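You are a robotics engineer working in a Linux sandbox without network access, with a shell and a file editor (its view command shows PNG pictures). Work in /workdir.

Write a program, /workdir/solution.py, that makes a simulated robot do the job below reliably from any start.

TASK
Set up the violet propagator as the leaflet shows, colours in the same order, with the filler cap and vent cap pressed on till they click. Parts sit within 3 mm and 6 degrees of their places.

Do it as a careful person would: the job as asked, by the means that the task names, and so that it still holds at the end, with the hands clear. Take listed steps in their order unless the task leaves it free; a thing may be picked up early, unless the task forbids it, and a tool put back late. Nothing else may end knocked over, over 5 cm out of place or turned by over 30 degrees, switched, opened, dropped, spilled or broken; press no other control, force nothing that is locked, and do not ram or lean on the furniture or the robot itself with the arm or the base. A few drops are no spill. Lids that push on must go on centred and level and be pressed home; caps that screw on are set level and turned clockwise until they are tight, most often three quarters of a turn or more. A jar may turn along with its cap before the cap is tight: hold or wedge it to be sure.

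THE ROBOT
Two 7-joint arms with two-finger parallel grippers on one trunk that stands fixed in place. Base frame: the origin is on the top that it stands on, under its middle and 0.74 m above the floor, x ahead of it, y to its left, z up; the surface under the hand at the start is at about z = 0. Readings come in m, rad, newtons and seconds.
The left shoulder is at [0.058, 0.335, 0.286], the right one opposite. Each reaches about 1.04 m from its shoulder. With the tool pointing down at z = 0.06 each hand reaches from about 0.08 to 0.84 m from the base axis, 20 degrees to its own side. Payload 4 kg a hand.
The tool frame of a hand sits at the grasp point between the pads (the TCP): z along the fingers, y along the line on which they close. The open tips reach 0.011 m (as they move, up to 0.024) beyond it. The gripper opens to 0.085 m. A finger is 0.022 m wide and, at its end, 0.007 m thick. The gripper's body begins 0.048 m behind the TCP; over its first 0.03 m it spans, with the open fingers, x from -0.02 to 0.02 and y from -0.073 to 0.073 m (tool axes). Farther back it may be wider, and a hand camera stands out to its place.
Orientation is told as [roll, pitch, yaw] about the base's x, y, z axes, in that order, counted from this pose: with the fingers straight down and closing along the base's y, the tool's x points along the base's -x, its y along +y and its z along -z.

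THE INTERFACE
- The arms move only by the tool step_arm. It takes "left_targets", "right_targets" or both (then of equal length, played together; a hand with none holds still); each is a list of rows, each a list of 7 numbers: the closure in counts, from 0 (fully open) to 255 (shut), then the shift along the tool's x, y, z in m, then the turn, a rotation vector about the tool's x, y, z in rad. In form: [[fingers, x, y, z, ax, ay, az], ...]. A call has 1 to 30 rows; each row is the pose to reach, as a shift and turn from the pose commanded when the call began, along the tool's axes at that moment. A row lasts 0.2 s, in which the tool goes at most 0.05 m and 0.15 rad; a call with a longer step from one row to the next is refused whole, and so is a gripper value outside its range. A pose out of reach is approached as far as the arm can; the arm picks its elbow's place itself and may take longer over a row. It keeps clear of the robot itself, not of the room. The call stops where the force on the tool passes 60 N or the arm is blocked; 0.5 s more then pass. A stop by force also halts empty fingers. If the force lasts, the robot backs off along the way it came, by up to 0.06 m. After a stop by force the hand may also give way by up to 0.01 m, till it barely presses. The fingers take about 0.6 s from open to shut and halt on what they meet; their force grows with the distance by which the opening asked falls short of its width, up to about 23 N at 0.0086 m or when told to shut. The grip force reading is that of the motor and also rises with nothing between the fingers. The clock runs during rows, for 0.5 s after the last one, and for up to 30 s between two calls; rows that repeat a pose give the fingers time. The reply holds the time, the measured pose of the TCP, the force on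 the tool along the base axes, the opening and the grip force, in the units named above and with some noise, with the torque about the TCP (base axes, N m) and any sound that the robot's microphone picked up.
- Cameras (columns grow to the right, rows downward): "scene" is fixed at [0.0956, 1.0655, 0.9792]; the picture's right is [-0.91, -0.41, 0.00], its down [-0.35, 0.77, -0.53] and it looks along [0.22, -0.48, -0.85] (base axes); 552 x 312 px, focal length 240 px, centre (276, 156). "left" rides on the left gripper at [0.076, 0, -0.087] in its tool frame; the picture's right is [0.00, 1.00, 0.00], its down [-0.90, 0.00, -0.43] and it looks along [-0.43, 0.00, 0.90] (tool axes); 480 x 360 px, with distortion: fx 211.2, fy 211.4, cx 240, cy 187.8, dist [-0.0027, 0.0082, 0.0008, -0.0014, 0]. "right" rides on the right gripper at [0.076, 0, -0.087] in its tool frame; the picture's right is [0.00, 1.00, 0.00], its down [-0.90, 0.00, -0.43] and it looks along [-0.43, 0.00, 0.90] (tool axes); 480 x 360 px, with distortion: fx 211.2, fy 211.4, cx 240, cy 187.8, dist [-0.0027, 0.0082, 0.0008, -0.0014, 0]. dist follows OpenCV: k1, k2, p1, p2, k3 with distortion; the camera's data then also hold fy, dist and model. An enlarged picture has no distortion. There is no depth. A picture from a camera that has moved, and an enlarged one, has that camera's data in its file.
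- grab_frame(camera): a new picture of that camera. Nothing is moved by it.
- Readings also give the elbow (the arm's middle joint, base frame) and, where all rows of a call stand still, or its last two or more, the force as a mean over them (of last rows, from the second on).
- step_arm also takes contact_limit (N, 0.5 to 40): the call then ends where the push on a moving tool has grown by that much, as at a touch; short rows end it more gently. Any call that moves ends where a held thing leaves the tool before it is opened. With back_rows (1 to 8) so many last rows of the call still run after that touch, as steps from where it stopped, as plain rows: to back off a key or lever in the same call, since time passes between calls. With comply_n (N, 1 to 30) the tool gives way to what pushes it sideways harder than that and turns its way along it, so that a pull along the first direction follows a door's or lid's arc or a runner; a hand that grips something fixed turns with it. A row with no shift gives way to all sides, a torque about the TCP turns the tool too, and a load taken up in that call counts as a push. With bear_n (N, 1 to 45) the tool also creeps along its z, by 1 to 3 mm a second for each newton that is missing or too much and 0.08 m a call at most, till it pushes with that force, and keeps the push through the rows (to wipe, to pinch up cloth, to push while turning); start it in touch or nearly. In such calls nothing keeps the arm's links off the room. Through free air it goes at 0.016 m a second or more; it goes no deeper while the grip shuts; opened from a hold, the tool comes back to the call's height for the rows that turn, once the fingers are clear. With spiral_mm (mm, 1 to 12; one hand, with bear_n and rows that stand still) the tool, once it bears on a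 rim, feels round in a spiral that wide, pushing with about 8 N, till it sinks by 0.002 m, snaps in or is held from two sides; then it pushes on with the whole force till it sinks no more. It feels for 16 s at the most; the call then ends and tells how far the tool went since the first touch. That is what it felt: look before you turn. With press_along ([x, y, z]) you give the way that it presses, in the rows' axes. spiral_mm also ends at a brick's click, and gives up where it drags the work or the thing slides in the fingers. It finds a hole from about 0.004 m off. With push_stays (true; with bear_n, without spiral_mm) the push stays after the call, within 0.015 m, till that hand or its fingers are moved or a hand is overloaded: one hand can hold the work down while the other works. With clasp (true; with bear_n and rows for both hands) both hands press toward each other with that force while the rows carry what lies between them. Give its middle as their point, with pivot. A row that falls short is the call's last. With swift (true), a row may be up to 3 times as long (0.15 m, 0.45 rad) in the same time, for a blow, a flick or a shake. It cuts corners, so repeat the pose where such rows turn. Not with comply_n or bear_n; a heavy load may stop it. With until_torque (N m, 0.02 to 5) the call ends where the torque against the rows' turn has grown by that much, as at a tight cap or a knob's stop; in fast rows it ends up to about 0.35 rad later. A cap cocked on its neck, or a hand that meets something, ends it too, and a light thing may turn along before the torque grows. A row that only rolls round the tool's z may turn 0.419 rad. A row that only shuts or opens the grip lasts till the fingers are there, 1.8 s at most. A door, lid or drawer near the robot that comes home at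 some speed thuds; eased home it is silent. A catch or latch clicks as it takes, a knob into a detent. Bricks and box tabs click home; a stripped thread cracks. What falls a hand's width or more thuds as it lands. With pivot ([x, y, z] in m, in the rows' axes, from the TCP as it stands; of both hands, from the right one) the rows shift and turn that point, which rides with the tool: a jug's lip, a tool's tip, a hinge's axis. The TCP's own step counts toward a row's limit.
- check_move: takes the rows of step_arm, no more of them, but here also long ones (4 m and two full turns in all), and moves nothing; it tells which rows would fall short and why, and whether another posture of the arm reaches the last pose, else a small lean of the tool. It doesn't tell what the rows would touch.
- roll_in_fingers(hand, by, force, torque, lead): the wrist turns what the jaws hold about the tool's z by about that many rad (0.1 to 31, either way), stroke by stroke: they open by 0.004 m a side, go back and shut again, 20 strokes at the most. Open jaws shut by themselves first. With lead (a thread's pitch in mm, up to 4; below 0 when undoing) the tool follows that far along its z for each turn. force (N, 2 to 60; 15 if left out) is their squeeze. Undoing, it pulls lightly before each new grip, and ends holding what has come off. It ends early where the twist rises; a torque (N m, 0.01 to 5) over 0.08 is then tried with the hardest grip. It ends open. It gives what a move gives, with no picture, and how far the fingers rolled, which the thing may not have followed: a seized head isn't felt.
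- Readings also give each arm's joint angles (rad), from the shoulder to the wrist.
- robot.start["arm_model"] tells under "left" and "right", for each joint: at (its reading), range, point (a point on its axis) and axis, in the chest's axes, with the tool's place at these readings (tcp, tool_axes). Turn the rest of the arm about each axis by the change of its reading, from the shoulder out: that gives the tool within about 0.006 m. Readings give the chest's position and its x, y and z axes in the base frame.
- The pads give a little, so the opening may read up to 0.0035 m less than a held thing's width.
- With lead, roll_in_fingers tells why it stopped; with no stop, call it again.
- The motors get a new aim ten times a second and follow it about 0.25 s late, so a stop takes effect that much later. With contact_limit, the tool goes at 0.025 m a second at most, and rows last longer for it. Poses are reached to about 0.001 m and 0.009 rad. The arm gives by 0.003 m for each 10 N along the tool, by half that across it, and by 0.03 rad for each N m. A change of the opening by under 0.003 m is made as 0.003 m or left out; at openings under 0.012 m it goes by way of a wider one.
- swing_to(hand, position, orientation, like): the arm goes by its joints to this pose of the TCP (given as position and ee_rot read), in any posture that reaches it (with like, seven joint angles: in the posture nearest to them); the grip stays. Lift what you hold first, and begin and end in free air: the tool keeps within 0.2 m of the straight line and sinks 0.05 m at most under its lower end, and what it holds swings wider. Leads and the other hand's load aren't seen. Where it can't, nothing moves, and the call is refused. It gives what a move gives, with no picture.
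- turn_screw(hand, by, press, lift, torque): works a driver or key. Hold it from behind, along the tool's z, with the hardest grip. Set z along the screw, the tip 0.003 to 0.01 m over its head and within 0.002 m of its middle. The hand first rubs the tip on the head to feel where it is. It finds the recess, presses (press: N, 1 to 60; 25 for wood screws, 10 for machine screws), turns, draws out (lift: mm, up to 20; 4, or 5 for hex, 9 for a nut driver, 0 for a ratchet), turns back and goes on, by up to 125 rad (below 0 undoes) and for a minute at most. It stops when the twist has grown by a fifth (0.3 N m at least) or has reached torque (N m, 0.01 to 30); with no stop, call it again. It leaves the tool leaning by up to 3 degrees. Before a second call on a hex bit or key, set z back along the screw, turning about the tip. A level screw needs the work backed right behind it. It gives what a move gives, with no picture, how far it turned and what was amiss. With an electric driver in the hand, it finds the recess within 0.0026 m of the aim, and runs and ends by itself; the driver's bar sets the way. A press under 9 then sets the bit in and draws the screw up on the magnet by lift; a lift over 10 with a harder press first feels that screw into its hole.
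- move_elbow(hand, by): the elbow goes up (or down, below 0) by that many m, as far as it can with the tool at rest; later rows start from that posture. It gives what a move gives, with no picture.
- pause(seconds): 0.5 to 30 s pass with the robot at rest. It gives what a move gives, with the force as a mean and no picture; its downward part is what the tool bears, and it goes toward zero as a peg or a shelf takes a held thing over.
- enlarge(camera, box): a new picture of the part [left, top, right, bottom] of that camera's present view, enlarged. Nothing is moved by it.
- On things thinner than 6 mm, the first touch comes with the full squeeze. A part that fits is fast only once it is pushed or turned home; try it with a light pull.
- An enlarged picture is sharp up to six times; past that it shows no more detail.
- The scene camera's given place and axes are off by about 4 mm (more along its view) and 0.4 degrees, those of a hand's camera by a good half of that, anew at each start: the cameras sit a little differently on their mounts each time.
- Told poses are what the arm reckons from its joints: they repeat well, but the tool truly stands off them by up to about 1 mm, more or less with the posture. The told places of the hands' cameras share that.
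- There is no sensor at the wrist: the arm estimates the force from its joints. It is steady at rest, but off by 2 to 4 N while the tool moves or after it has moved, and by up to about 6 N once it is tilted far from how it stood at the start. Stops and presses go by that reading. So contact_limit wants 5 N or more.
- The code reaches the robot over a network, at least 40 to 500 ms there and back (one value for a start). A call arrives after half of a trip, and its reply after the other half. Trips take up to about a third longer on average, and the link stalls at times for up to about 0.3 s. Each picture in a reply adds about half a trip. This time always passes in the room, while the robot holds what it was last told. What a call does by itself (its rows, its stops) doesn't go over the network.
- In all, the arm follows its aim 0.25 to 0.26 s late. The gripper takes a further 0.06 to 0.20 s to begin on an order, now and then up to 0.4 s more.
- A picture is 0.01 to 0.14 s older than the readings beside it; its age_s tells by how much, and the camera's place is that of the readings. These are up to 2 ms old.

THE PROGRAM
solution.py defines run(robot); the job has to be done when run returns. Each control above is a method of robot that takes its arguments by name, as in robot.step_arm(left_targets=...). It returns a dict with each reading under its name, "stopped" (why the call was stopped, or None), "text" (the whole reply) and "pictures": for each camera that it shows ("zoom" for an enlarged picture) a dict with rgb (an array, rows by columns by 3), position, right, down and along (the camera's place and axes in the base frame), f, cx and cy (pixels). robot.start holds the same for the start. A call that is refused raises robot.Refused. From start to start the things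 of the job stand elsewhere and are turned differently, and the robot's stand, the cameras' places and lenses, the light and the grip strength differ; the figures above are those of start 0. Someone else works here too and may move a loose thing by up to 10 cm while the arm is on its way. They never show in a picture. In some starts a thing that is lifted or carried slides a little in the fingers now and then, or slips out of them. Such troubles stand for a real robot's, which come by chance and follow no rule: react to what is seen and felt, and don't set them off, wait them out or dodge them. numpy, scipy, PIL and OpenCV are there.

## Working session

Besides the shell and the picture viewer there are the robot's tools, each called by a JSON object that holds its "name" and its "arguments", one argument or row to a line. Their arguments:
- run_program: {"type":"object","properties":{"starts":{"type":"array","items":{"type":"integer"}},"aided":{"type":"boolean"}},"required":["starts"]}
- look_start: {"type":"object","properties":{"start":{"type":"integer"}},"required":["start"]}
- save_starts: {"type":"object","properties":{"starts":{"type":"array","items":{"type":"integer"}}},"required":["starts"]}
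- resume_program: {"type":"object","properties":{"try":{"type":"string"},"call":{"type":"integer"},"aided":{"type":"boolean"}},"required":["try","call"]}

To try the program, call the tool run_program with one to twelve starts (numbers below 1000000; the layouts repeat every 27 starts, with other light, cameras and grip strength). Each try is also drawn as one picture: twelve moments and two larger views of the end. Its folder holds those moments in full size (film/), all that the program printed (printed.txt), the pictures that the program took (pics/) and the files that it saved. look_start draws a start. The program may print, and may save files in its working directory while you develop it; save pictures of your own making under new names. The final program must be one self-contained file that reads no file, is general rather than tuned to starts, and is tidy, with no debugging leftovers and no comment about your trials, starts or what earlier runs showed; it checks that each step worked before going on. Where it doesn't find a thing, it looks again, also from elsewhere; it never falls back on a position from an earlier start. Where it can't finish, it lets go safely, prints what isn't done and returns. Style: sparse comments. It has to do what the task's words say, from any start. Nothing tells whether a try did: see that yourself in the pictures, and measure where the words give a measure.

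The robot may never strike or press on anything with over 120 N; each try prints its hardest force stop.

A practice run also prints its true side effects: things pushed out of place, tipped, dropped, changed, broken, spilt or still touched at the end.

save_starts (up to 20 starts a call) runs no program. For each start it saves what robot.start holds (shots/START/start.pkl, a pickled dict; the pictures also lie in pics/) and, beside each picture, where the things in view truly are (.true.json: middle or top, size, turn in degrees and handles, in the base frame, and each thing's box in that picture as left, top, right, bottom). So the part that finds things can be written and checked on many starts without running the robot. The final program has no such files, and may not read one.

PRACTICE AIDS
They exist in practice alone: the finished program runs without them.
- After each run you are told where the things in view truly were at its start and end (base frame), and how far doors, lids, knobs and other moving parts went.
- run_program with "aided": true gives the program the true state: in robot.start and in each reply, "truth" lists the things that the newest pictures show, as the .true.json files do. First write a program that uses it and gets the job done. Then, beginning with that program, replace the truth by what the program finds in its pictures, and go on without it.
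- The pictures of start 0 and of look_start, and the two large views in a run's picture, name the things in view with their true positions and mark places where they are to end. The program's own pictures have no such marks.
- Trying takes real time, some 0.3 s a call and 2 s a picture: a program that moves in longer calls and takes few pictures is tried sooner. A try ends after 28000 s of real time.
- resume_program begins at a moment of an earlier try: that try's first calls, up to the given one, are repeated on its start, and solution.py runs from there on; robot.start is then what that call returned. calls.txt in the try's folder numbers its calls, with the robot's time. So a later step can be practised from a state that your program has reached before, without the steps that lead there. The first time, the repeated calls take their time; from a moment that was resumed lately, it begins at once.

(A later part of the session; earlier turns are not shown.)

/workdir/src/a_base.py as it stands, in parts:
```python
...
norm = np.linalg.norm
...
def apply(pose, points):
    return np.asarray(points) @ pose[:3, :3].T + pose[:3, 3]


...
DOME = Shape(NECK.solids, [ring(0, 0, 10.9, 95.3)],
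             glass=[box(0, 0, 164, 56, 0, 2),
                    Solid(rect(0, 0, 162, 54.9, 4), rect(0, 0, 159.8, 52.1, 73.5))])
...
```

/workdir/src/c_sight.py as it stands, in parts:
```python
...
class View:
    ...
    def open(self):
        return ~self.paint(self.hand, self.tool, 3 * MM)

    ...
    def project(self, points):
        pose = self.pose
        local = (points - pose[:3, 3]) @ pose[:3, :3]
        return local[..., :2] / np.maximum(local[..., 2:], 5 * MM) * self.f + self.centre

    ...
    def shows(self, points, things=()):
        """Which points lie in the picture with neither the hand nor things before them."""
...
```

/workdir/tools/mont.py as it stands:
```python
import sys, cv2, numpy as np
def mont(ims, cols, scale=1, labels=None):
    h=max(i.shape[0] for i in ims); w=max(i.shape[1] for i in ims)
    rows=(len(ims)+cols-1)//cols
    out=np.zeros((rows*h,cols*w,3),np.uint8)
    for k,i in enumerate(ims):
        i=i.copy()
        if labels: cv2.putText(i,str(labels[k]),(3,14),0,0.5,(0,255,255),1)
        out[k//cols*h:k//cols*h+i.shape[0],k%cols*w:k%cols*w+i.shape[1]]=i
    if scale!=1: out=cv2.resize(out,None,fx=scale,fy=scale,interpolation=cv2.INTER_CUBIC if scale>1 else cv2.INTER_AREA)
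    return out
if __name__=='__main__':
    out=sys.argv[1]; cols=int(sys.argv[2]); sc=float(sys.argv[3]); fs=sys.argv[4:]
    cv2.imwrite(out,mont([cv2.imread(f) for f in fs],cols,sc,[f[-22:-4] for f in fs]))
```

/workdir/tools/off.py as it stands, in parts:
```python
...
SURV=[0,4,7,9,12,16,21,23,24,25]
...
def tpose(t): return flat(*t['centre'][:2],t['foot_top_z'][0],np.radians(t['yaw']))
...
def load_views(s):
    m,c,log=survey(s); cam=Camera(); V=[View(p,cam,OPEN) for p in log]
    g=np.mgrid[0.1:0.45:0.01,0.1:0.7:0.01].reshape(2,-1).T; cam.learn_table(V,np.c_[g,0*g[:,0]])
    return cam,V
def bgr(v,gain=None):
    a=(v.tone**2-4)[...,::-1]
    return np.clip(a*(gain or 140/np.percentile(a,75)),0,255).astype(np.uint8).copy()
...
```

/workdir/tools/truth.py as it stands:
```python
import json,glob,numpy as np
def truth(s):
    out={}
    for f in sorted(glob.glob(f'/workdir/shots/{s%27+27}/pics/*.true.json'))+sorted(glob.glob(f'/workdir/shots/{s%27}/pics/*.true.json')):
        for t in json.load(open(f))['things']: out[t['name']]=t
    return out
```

View /workdir/v/a.png

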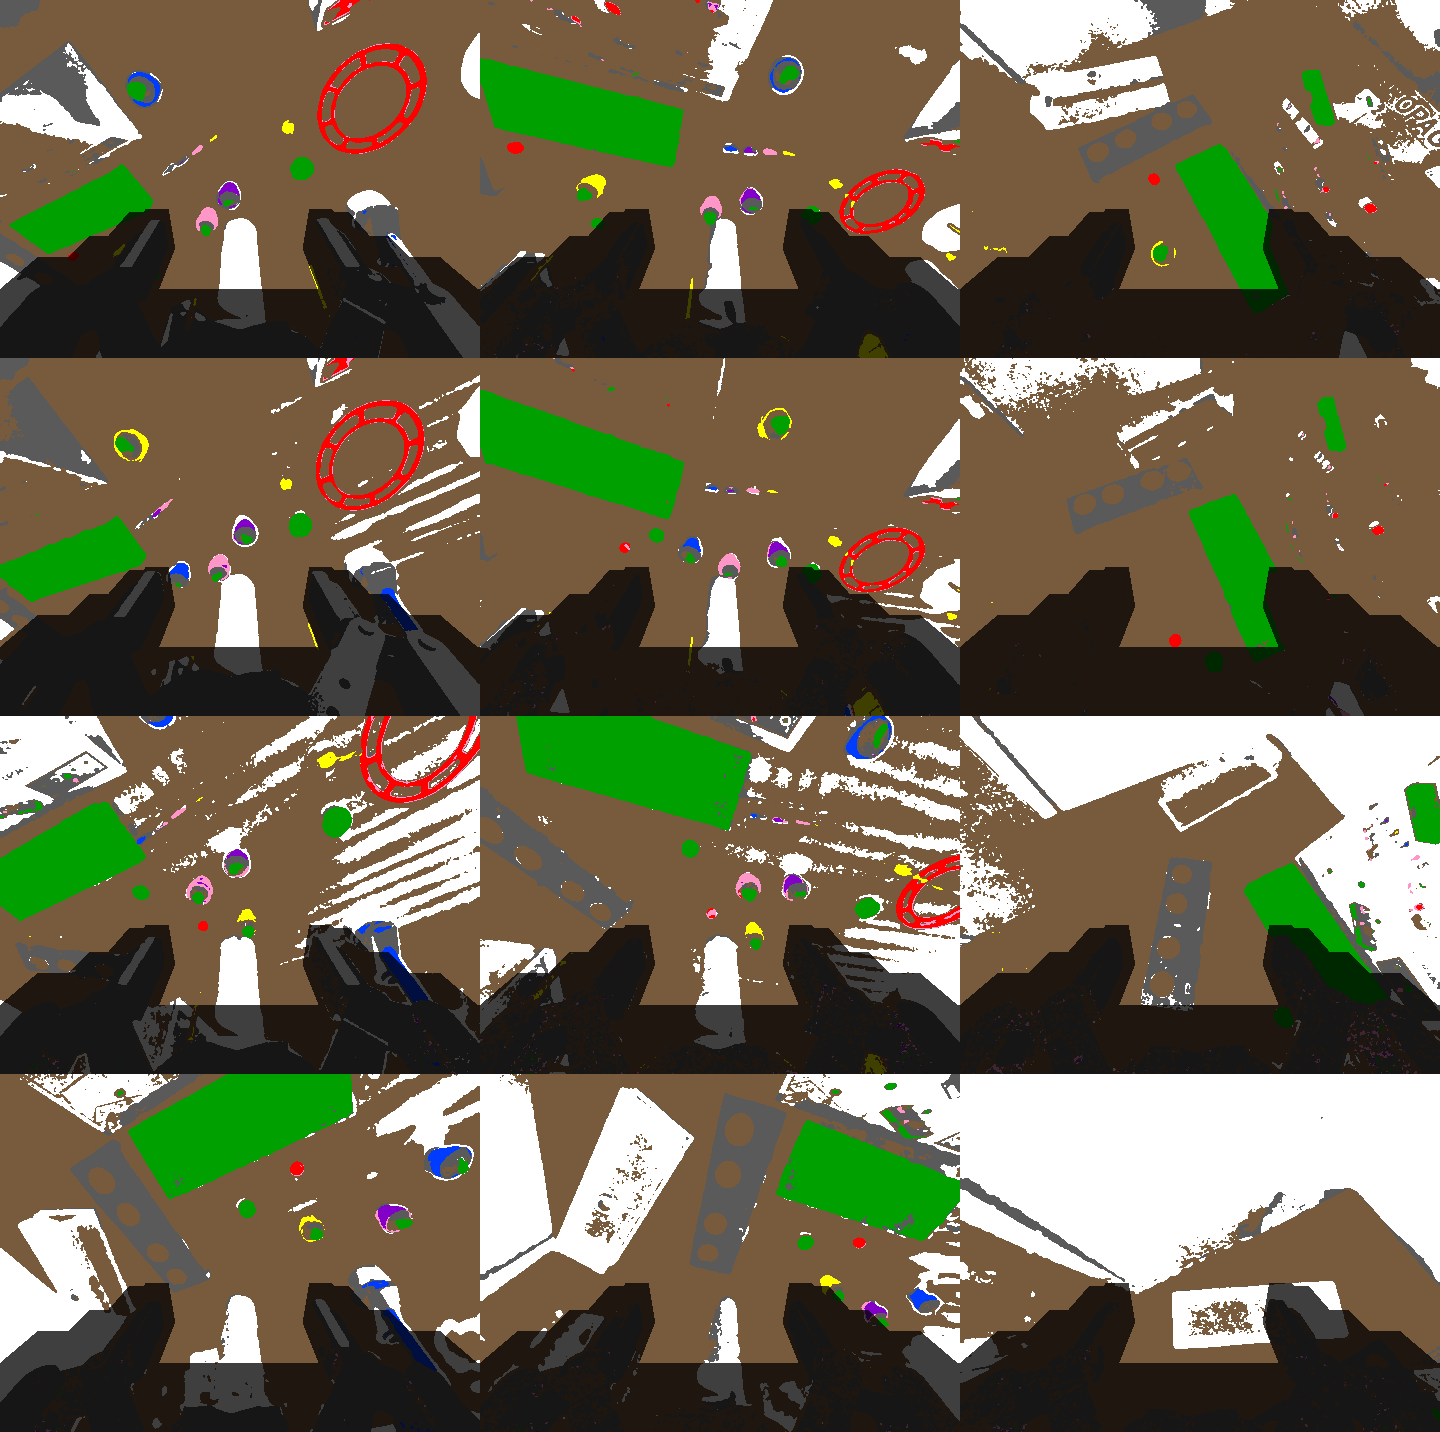

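```bash
cd /workdir && python3 - <<'E'
exec(open('/workdir/tools/off.py').read())
ims=[]
for s in SURV:
    cam,V=load_views(s); P=tpose(truth(s)['clear dome'])
    vs=sorted(V,key=lambda v:-v.shows(apply(P,DOME.corners)).sum()-10*v.shows(apply(P,[[0,0,.09]])).sum()+norm(v.project(P[:3,3])-(240,150))/200)[:2]
    for v in vs:
        u=v.project(apply(P,DOME.middle)); 
        ims.append(cv2.getRectSubPix(bgr(v),(190,150),tuple(map(float,u))))
cv2.imwrite('/workdir/v/a.png',mont(ims,5,2))
E
```

```text
(no output)
```

View /workdir/v/a.png

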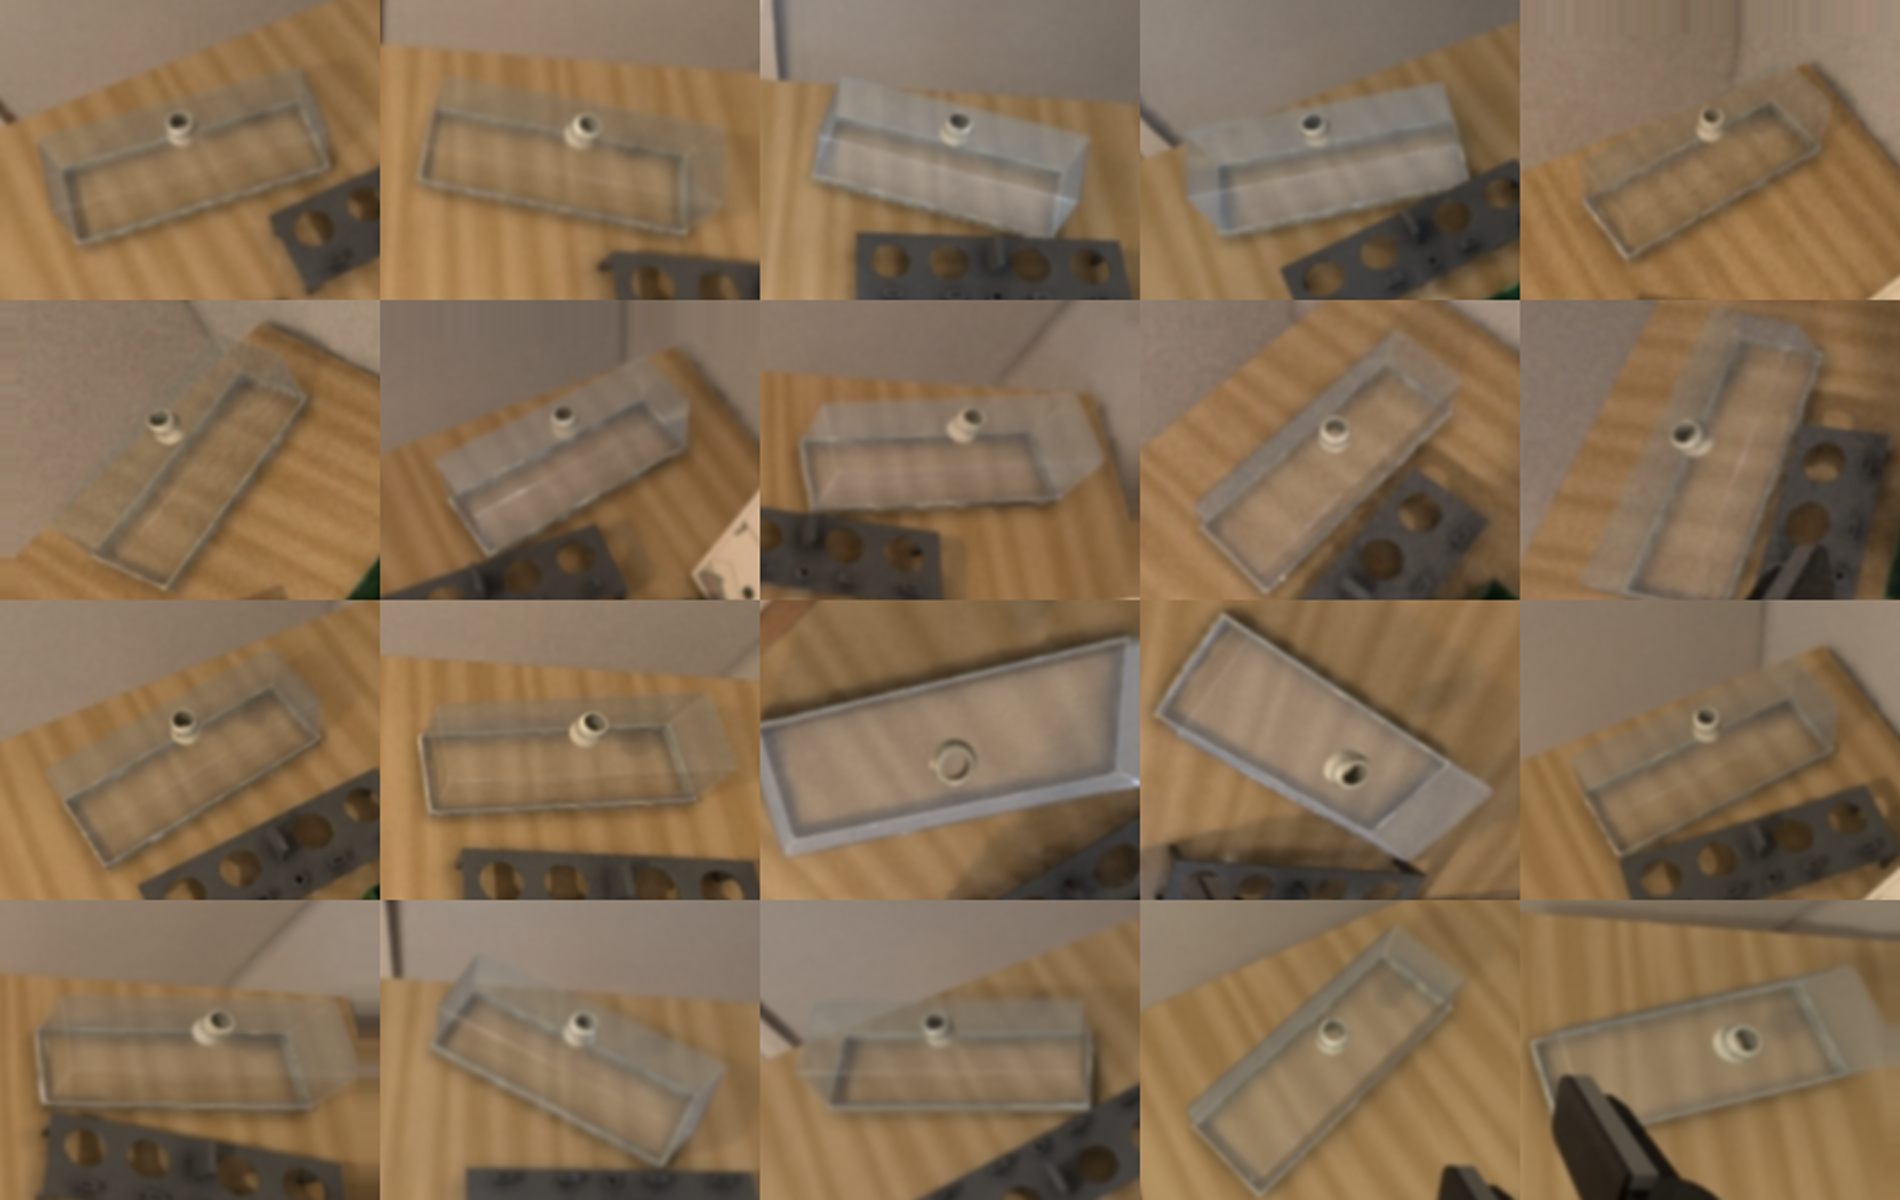

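```bash
cd /workdir && for d in runs/00[6-9]* runs/010*; do echo $d $(ls $d | tr '\n' ' '); done; ls v | tr '\n' ' '; ls runs | tr '\n' ' '
```

```text
runs/006_start15 calls.txt d0.pkl d0.png d0_a.pkl d0_a.png d0_b.pkl d0_b.png d0_c.pkl d0_c.png d1.pkl d1.png d1_a.pkl d1_a.png d1_b.pkl d1_b.png d1_c.pkl d1_c.png d2.pkl d2.png d2_a.pkl d2_a.png d2_b.pkl d2_b.png d2_c.pkl d2_c.png film film.png grip.pkl grip.png h0.pkl h0.png h0_a.pkl h0_a.png h0_b.pkl h0_b.png h0_c.pkl h0_c.png h1.pkl h1.png h1_a.pkl h1_a.png h1_b.pkl h1_b.png h1_c.pkl h1_c.png h2.pkl h2.png h2_a.pkl h2_a.png h2_b.pkl h2_b.png h2_c.pkl h2_c.png h3.pkl h3.png h3_a.pkl h3_a.png h3_b.pkl h3_b.png h3_c.pkl h3_c.png h4.pkl h4.png h4_a.pkl h4_a.png h4_b.pkl h4_b.png h4_c.pkl h4_c.png h5.pkl h5.png h5_a.pkl h5_a.png h5_b.pkl h5_b.png h5_c.pkl h5_c.png pics printed.txt solution.py t0.pkl t0.png t0_a.pkl t0_a.png t0_b.pkl t0_b.png t0_c.pkl t0_c.png t1.pkl t1.png t1_a.pkl t1_a.png t1_b.pkl t1_b.png t1_c.pkl t1_c.png t2.pkl t2.png t2_a.pkl t2_a.png t2_b.pkl t2_b.png t2_c.pkl t2_c.png
runs/007_start15 calls.txt d0.pkl d0.png d0_a.pkl d0_a.png d0_b.pkl d0_b.png d0_c.pkl d0_c.png d1.pkl d1.png d1_a.pkl d1_a.png d1_b.pkl d1_b.png d1_c.pkl d1_c.png d2.pkl d2.png d2_a.pkl d2_a.png d2_b.pkl d2_b.png d2_c.pkl d2_c.png d3.pkl d3.png d3_a.pkl d3_a.png d3_b.pkl d3_b.png d3_c.pkl d3_c.png d4.pkl d4.png d4_a.pkl d4_a.png d4_b.pkl d4_b.png d4_c.pkl d4_c.png f0.pkl f0.png f1.pkl f1.png film film.png g0.pkl g0.png g100.pkl g100.png g200.pkl g200.png g240.pkl g240.png g255.pkl g255.png p0.pkl p0.png p1.pkl p1.png p2.pkl p2.png pics printed.txt s0.pkl s0.png s0_a.pkl s0_a.png s0_b.pkl s0_b.png s1.pkl s1.png s1_a.pkl s1_a.png s1_b.pkl s1_b.png s2.pkl s2.png s2_a.pkl s2_a.png s2_b.pkl s2_b.png s3.pkl s3.png s3_a.pkl s3_a.png s3_b.pkl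 s3_b.png s4.pkl s4.png s4_a.pkl s4_a.png s4_b.pkl s4_b.png solution.py truth.pkl v1.pkl v1.png
runs/008_start15 calls.txt f0.pkl f0.png f100.pkl f100.png f150.pkl f150.png f200.pkl f200.png f255.pkl f255.png f50.pkl f50.png film film.png g0.pkl g0.png g100.pkl g100.png g150.pkl g150.png g200.pkl g200.png g255.pkl g255.png g50.pkl g50.png gb.pkl gb.png gw.pkl gw.png gw2.pkl gw2.png h0_n.pkl h0_n.png h0_s.pkl h0_s.png h0_w.pkl h0_w.png h1_n.pkl h1_n.png h1_s.pkl h1_s.png h1_w.pkl h1_w.png h2_n.pkl h2_n.png h2_s.pkl h2_s.png h2_w.pkl h2_w.png h3_n.pkl h3_n.png h3_s.pkl h3_s.png h3_w.pkl h3_w.png h4_n.pkl h4_n.png h4_s.pkl h4_s.png h4_w.pkl h4_w.png h5_n.pkl h5_n.png h5_s.pkl h5_s.png h5_w.pkl h5_w.png own0.pkl own0.png own100.pkl own100.png own150.pkl own150.png own200.pkl own200.png own255.pkl own255.png own50.pkl own50.png pics printed.txt solution.py t0_c.pkl t0_c.png t0_w.pkl t0_w.png t1_c.pkl t1_c.png t1_w.pkl t1_w.png t2_c.pkl t2_c.png t2_w.pkl t2_w.png t3_c.pkl t3_c.png t3_w.pkl t3_w.png t4_c.pkl t4_c.png t4_w.pkl t4_w.png
runs/009_start15 calls.txt film film.png l0.pkl l0.png l1.pkl l1.png l2.pkl l2.png l3.pkl l3.png l4.pkl l4.png l5.pkl l5.png pics printed.txt solution.py x.pkl x.png
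runs/010_start15 calls.txt film film.png log.pkl m00.pkl m00.png m01.pkl m01.png m02.pkl m02.png m03.pkl m03.png m04.pkl m04.png m05.pkl m05.png m06.pkl m06.png m07.pkl m07.png m08.pkl m08.png m09.pkl m09.png m10.pkl m10.png m11.pkl m11.png m12.pkl m12.png m13.pkl m13.png m14.pkl m14.png m15.pkl m15.png m16.pkl m16.png m17.pkl m17.png m18.pkl m18.png m19.pkl m19.png m20.pkl m20.png m21.pkl m21.png m22.pkl m22.png m23.pkl m23.png m24.pkl m24.png m25.pkl m25.png m26.pkl m26.png pics printed.txt solution.py
a.png b.png c.png lay.png sv0.png sv12.png sv16.png sv21.png sv23.png sv24.png sv25.png sv4.png sv7.png sv9.png 003_start12 004_start13 005_start0 005_start1 005_start12 005_start27 005_start3 005_start6 006_start15 007_start15 008_start15 009_start15 010_start15 011_start0 011_start12 011_start16 011_start21 011_start23 011_start24 011_start25 011_start4 011_start7 011_start9 
```

```bash
cd /workdir && ls runs/005_start1 runs/005_start1/pics | tr '\n' ' '; python3 tools/mont.py v/a.png 4 0.8 runs/007_start15/d[0-3]_[ab].png
```

```text
runs/005_start1: calls.txt film film.png leaf.pkl leaf.png leafz.pkl leafz.png pics printed.txt solution.py  runs/005_start1/pics: 000_left.json 000_left.png 000_right.json 000_right.png 000_scene.json 000_scene.png 002_left.json 002_left.png 003_zoom.json 003_zoom.png 
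```

View /workdir/v/a.png

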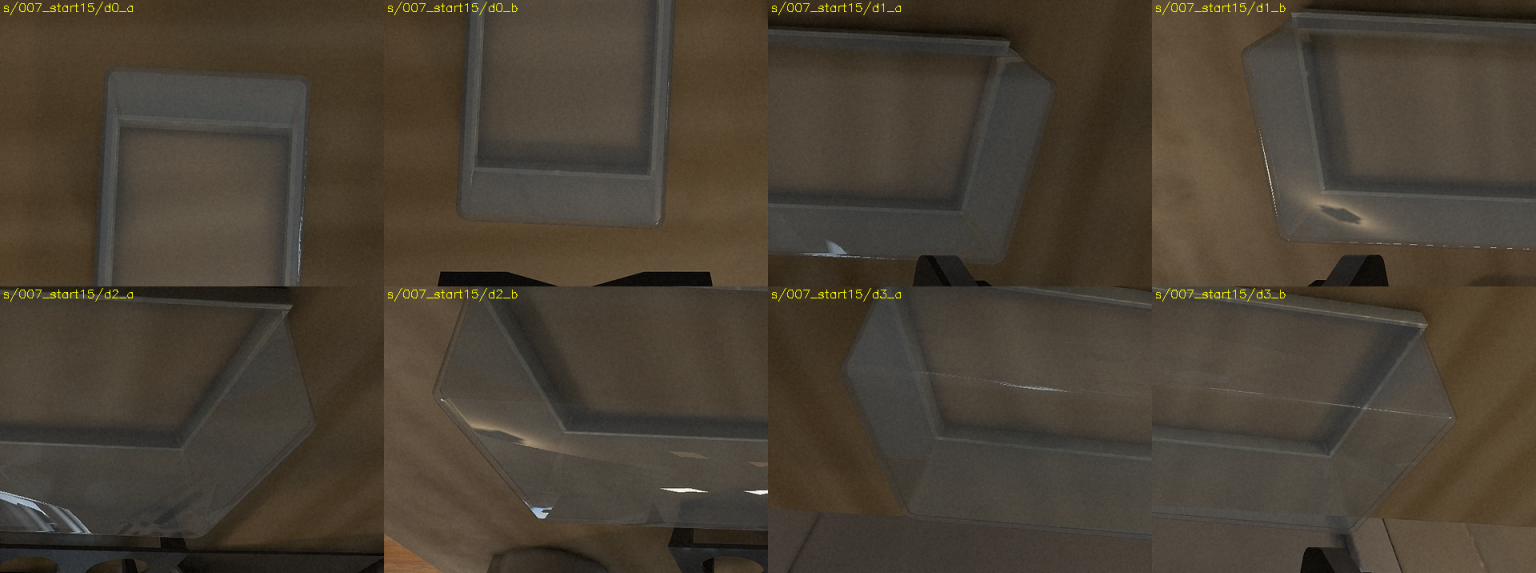

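```bash
cd /workdir && python3 - <<'E'
import cv2,sys,numpy as np
sys.path.insert(0,'tools'); from mont import mont
a=[cv2.imread(f'runs/007_start15/{n}.png') for n in ('d0_c','d1_c','d2_c','d3_c','d4_c','v1')]
a=[np.clip(i*1.6,0,255).astype(np.uint8) for i in a]
l=cv2.imread('runs/005_start1/leafz.png'); print(l.shape)
l=np.clip(l*1.3,0,255).astype(np.uint8)
top=mont(a,3,1)
l=cv2.resize(l,(1440,int(1440*l.shape[0]/l.shape[1])),interpolation=cv2.INTER_CUBIC)
cv2.imwrite('v/a.png',np.vstack([top[:,:1440],l]))
E
```

```text
(358, 480, 3)
```

View /workdir/v/a.png

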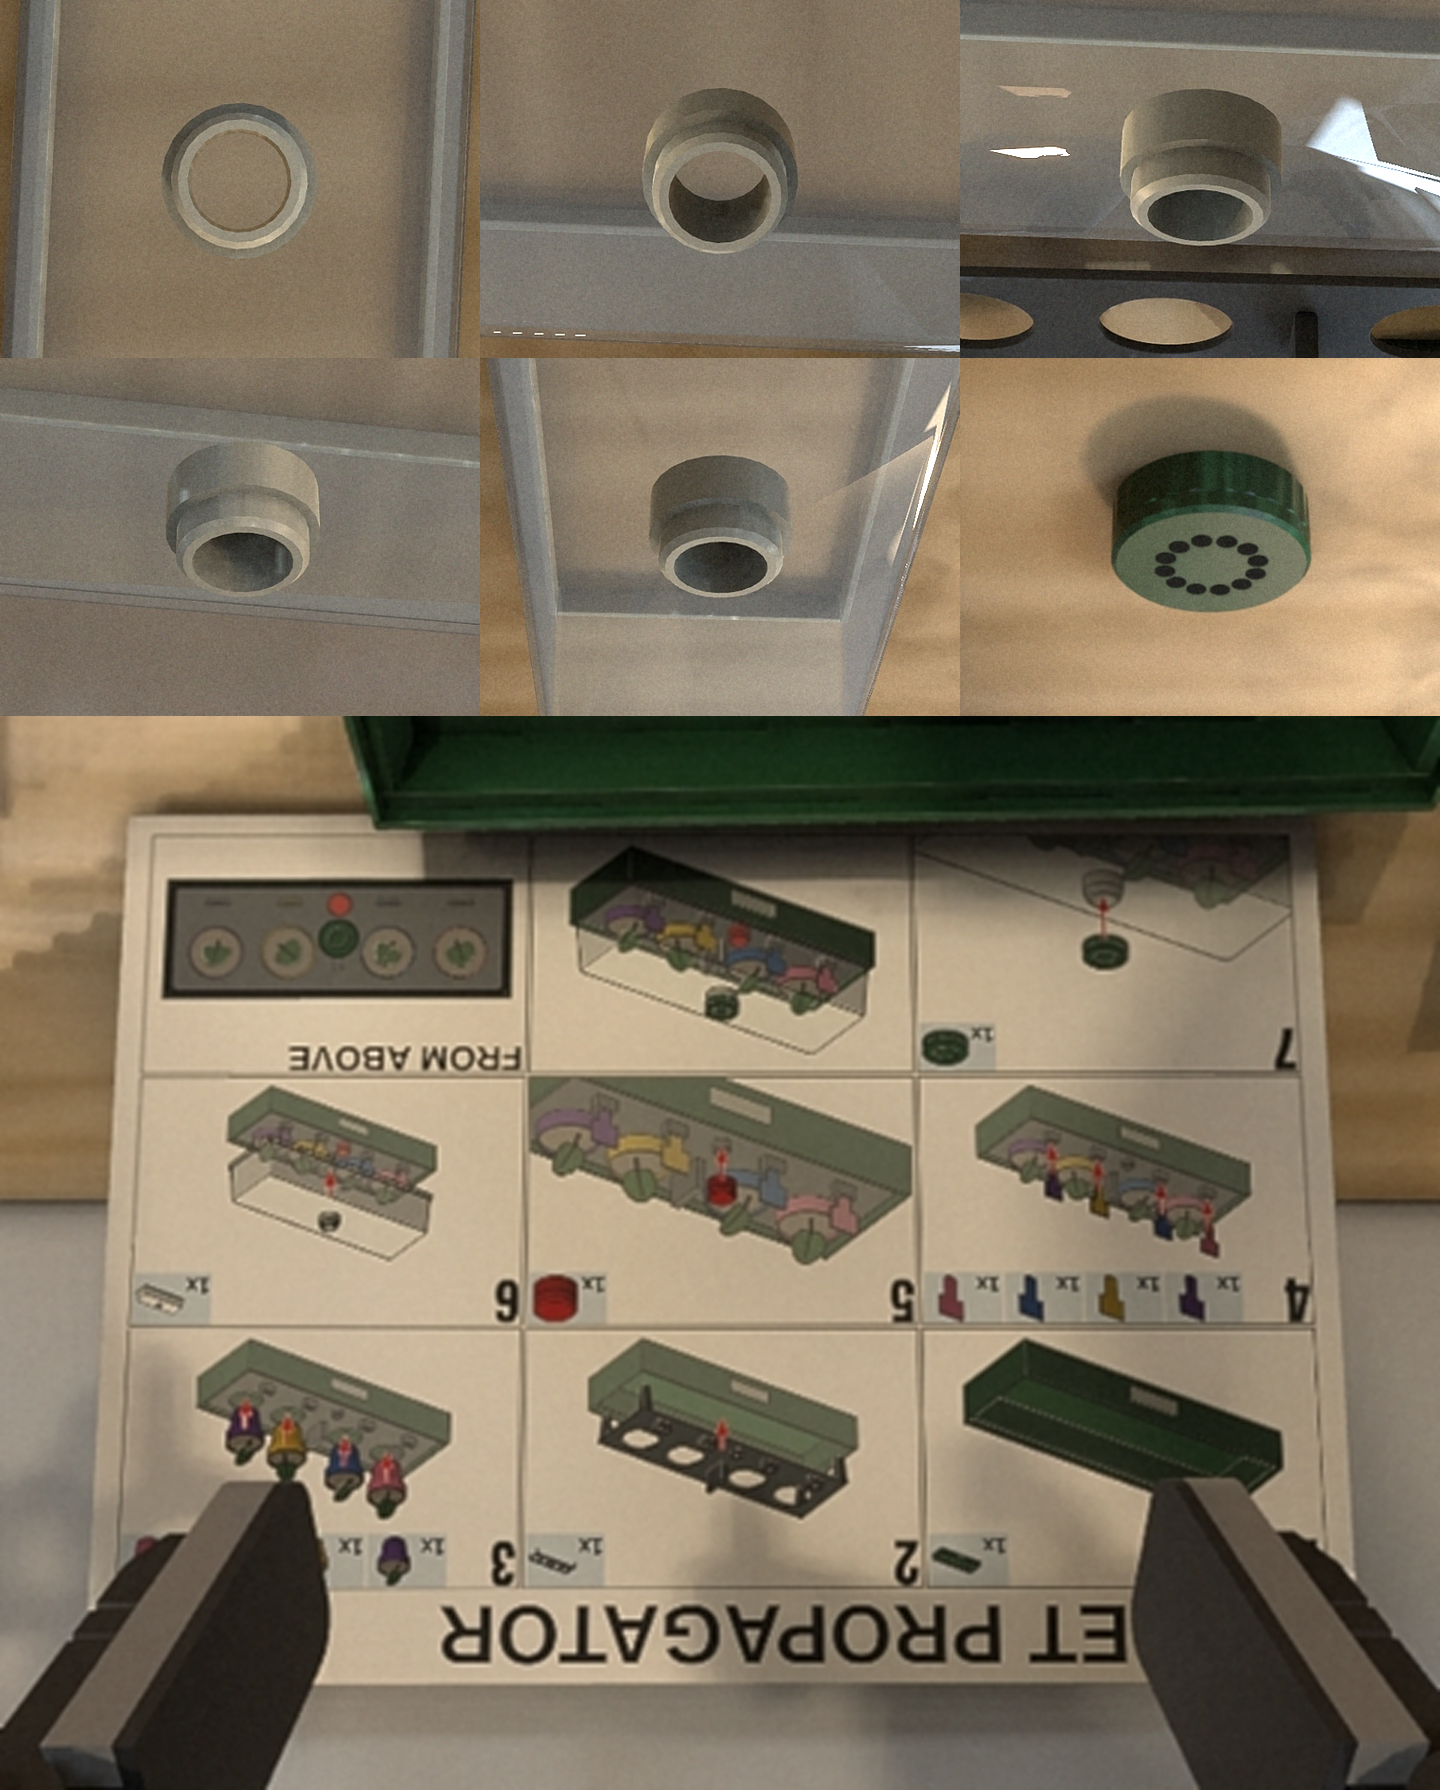

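```bash
cd /workdir && python3 - <<'E'
exec(open('/workdir/tools/off.py').read())
ims=[]
xs=np.arange(0.95,-0.2,-0.004); ys=np.arange(1.35,-0.5,-0.004)
G=np.stack([*np.meshgrid(xs,ys,indexing='ij'),np.zeros((len(xs),len(ys)))],-1)
for s in (0,4,7,9,12,16,21,23,25):
    cam,V=load_views(s); best=np.full(G.shape[:2],9.); im=np.zeros(G.shape,np.uint8)
    for v in V:
        u=v.project(G).astype(np.float32); ok=cv2.remap(v.open.astype(np.uint8),u,None,cv2.INTER_NEAREST)>0
        d=np.where(ok,norm(G-v.eye,axis=2),10); m=d<best; best[m]=d[m]; im[m]=cv2.remap(bgr(v,1.5),u,None,cv2.INTER_LINEAR)[m]
    P=lambda x,y:(int((1.35-y)/.004),int((.95-x)/.004))
    for r in (.38,.44): cv2.circle(im,P(.058,.335),int(r/.004),(0,255,255),1)
    cv2.circle(im,P(.058,-.335),int(.3/.004),(0,255,255),1)
    ims.append(im)
cv2.imwrite('/workdir/v/a.png',mont(ims,3,1.3,(0,4,7,9,12,16,21,23,25)))
E
```

```text
(no output)
```

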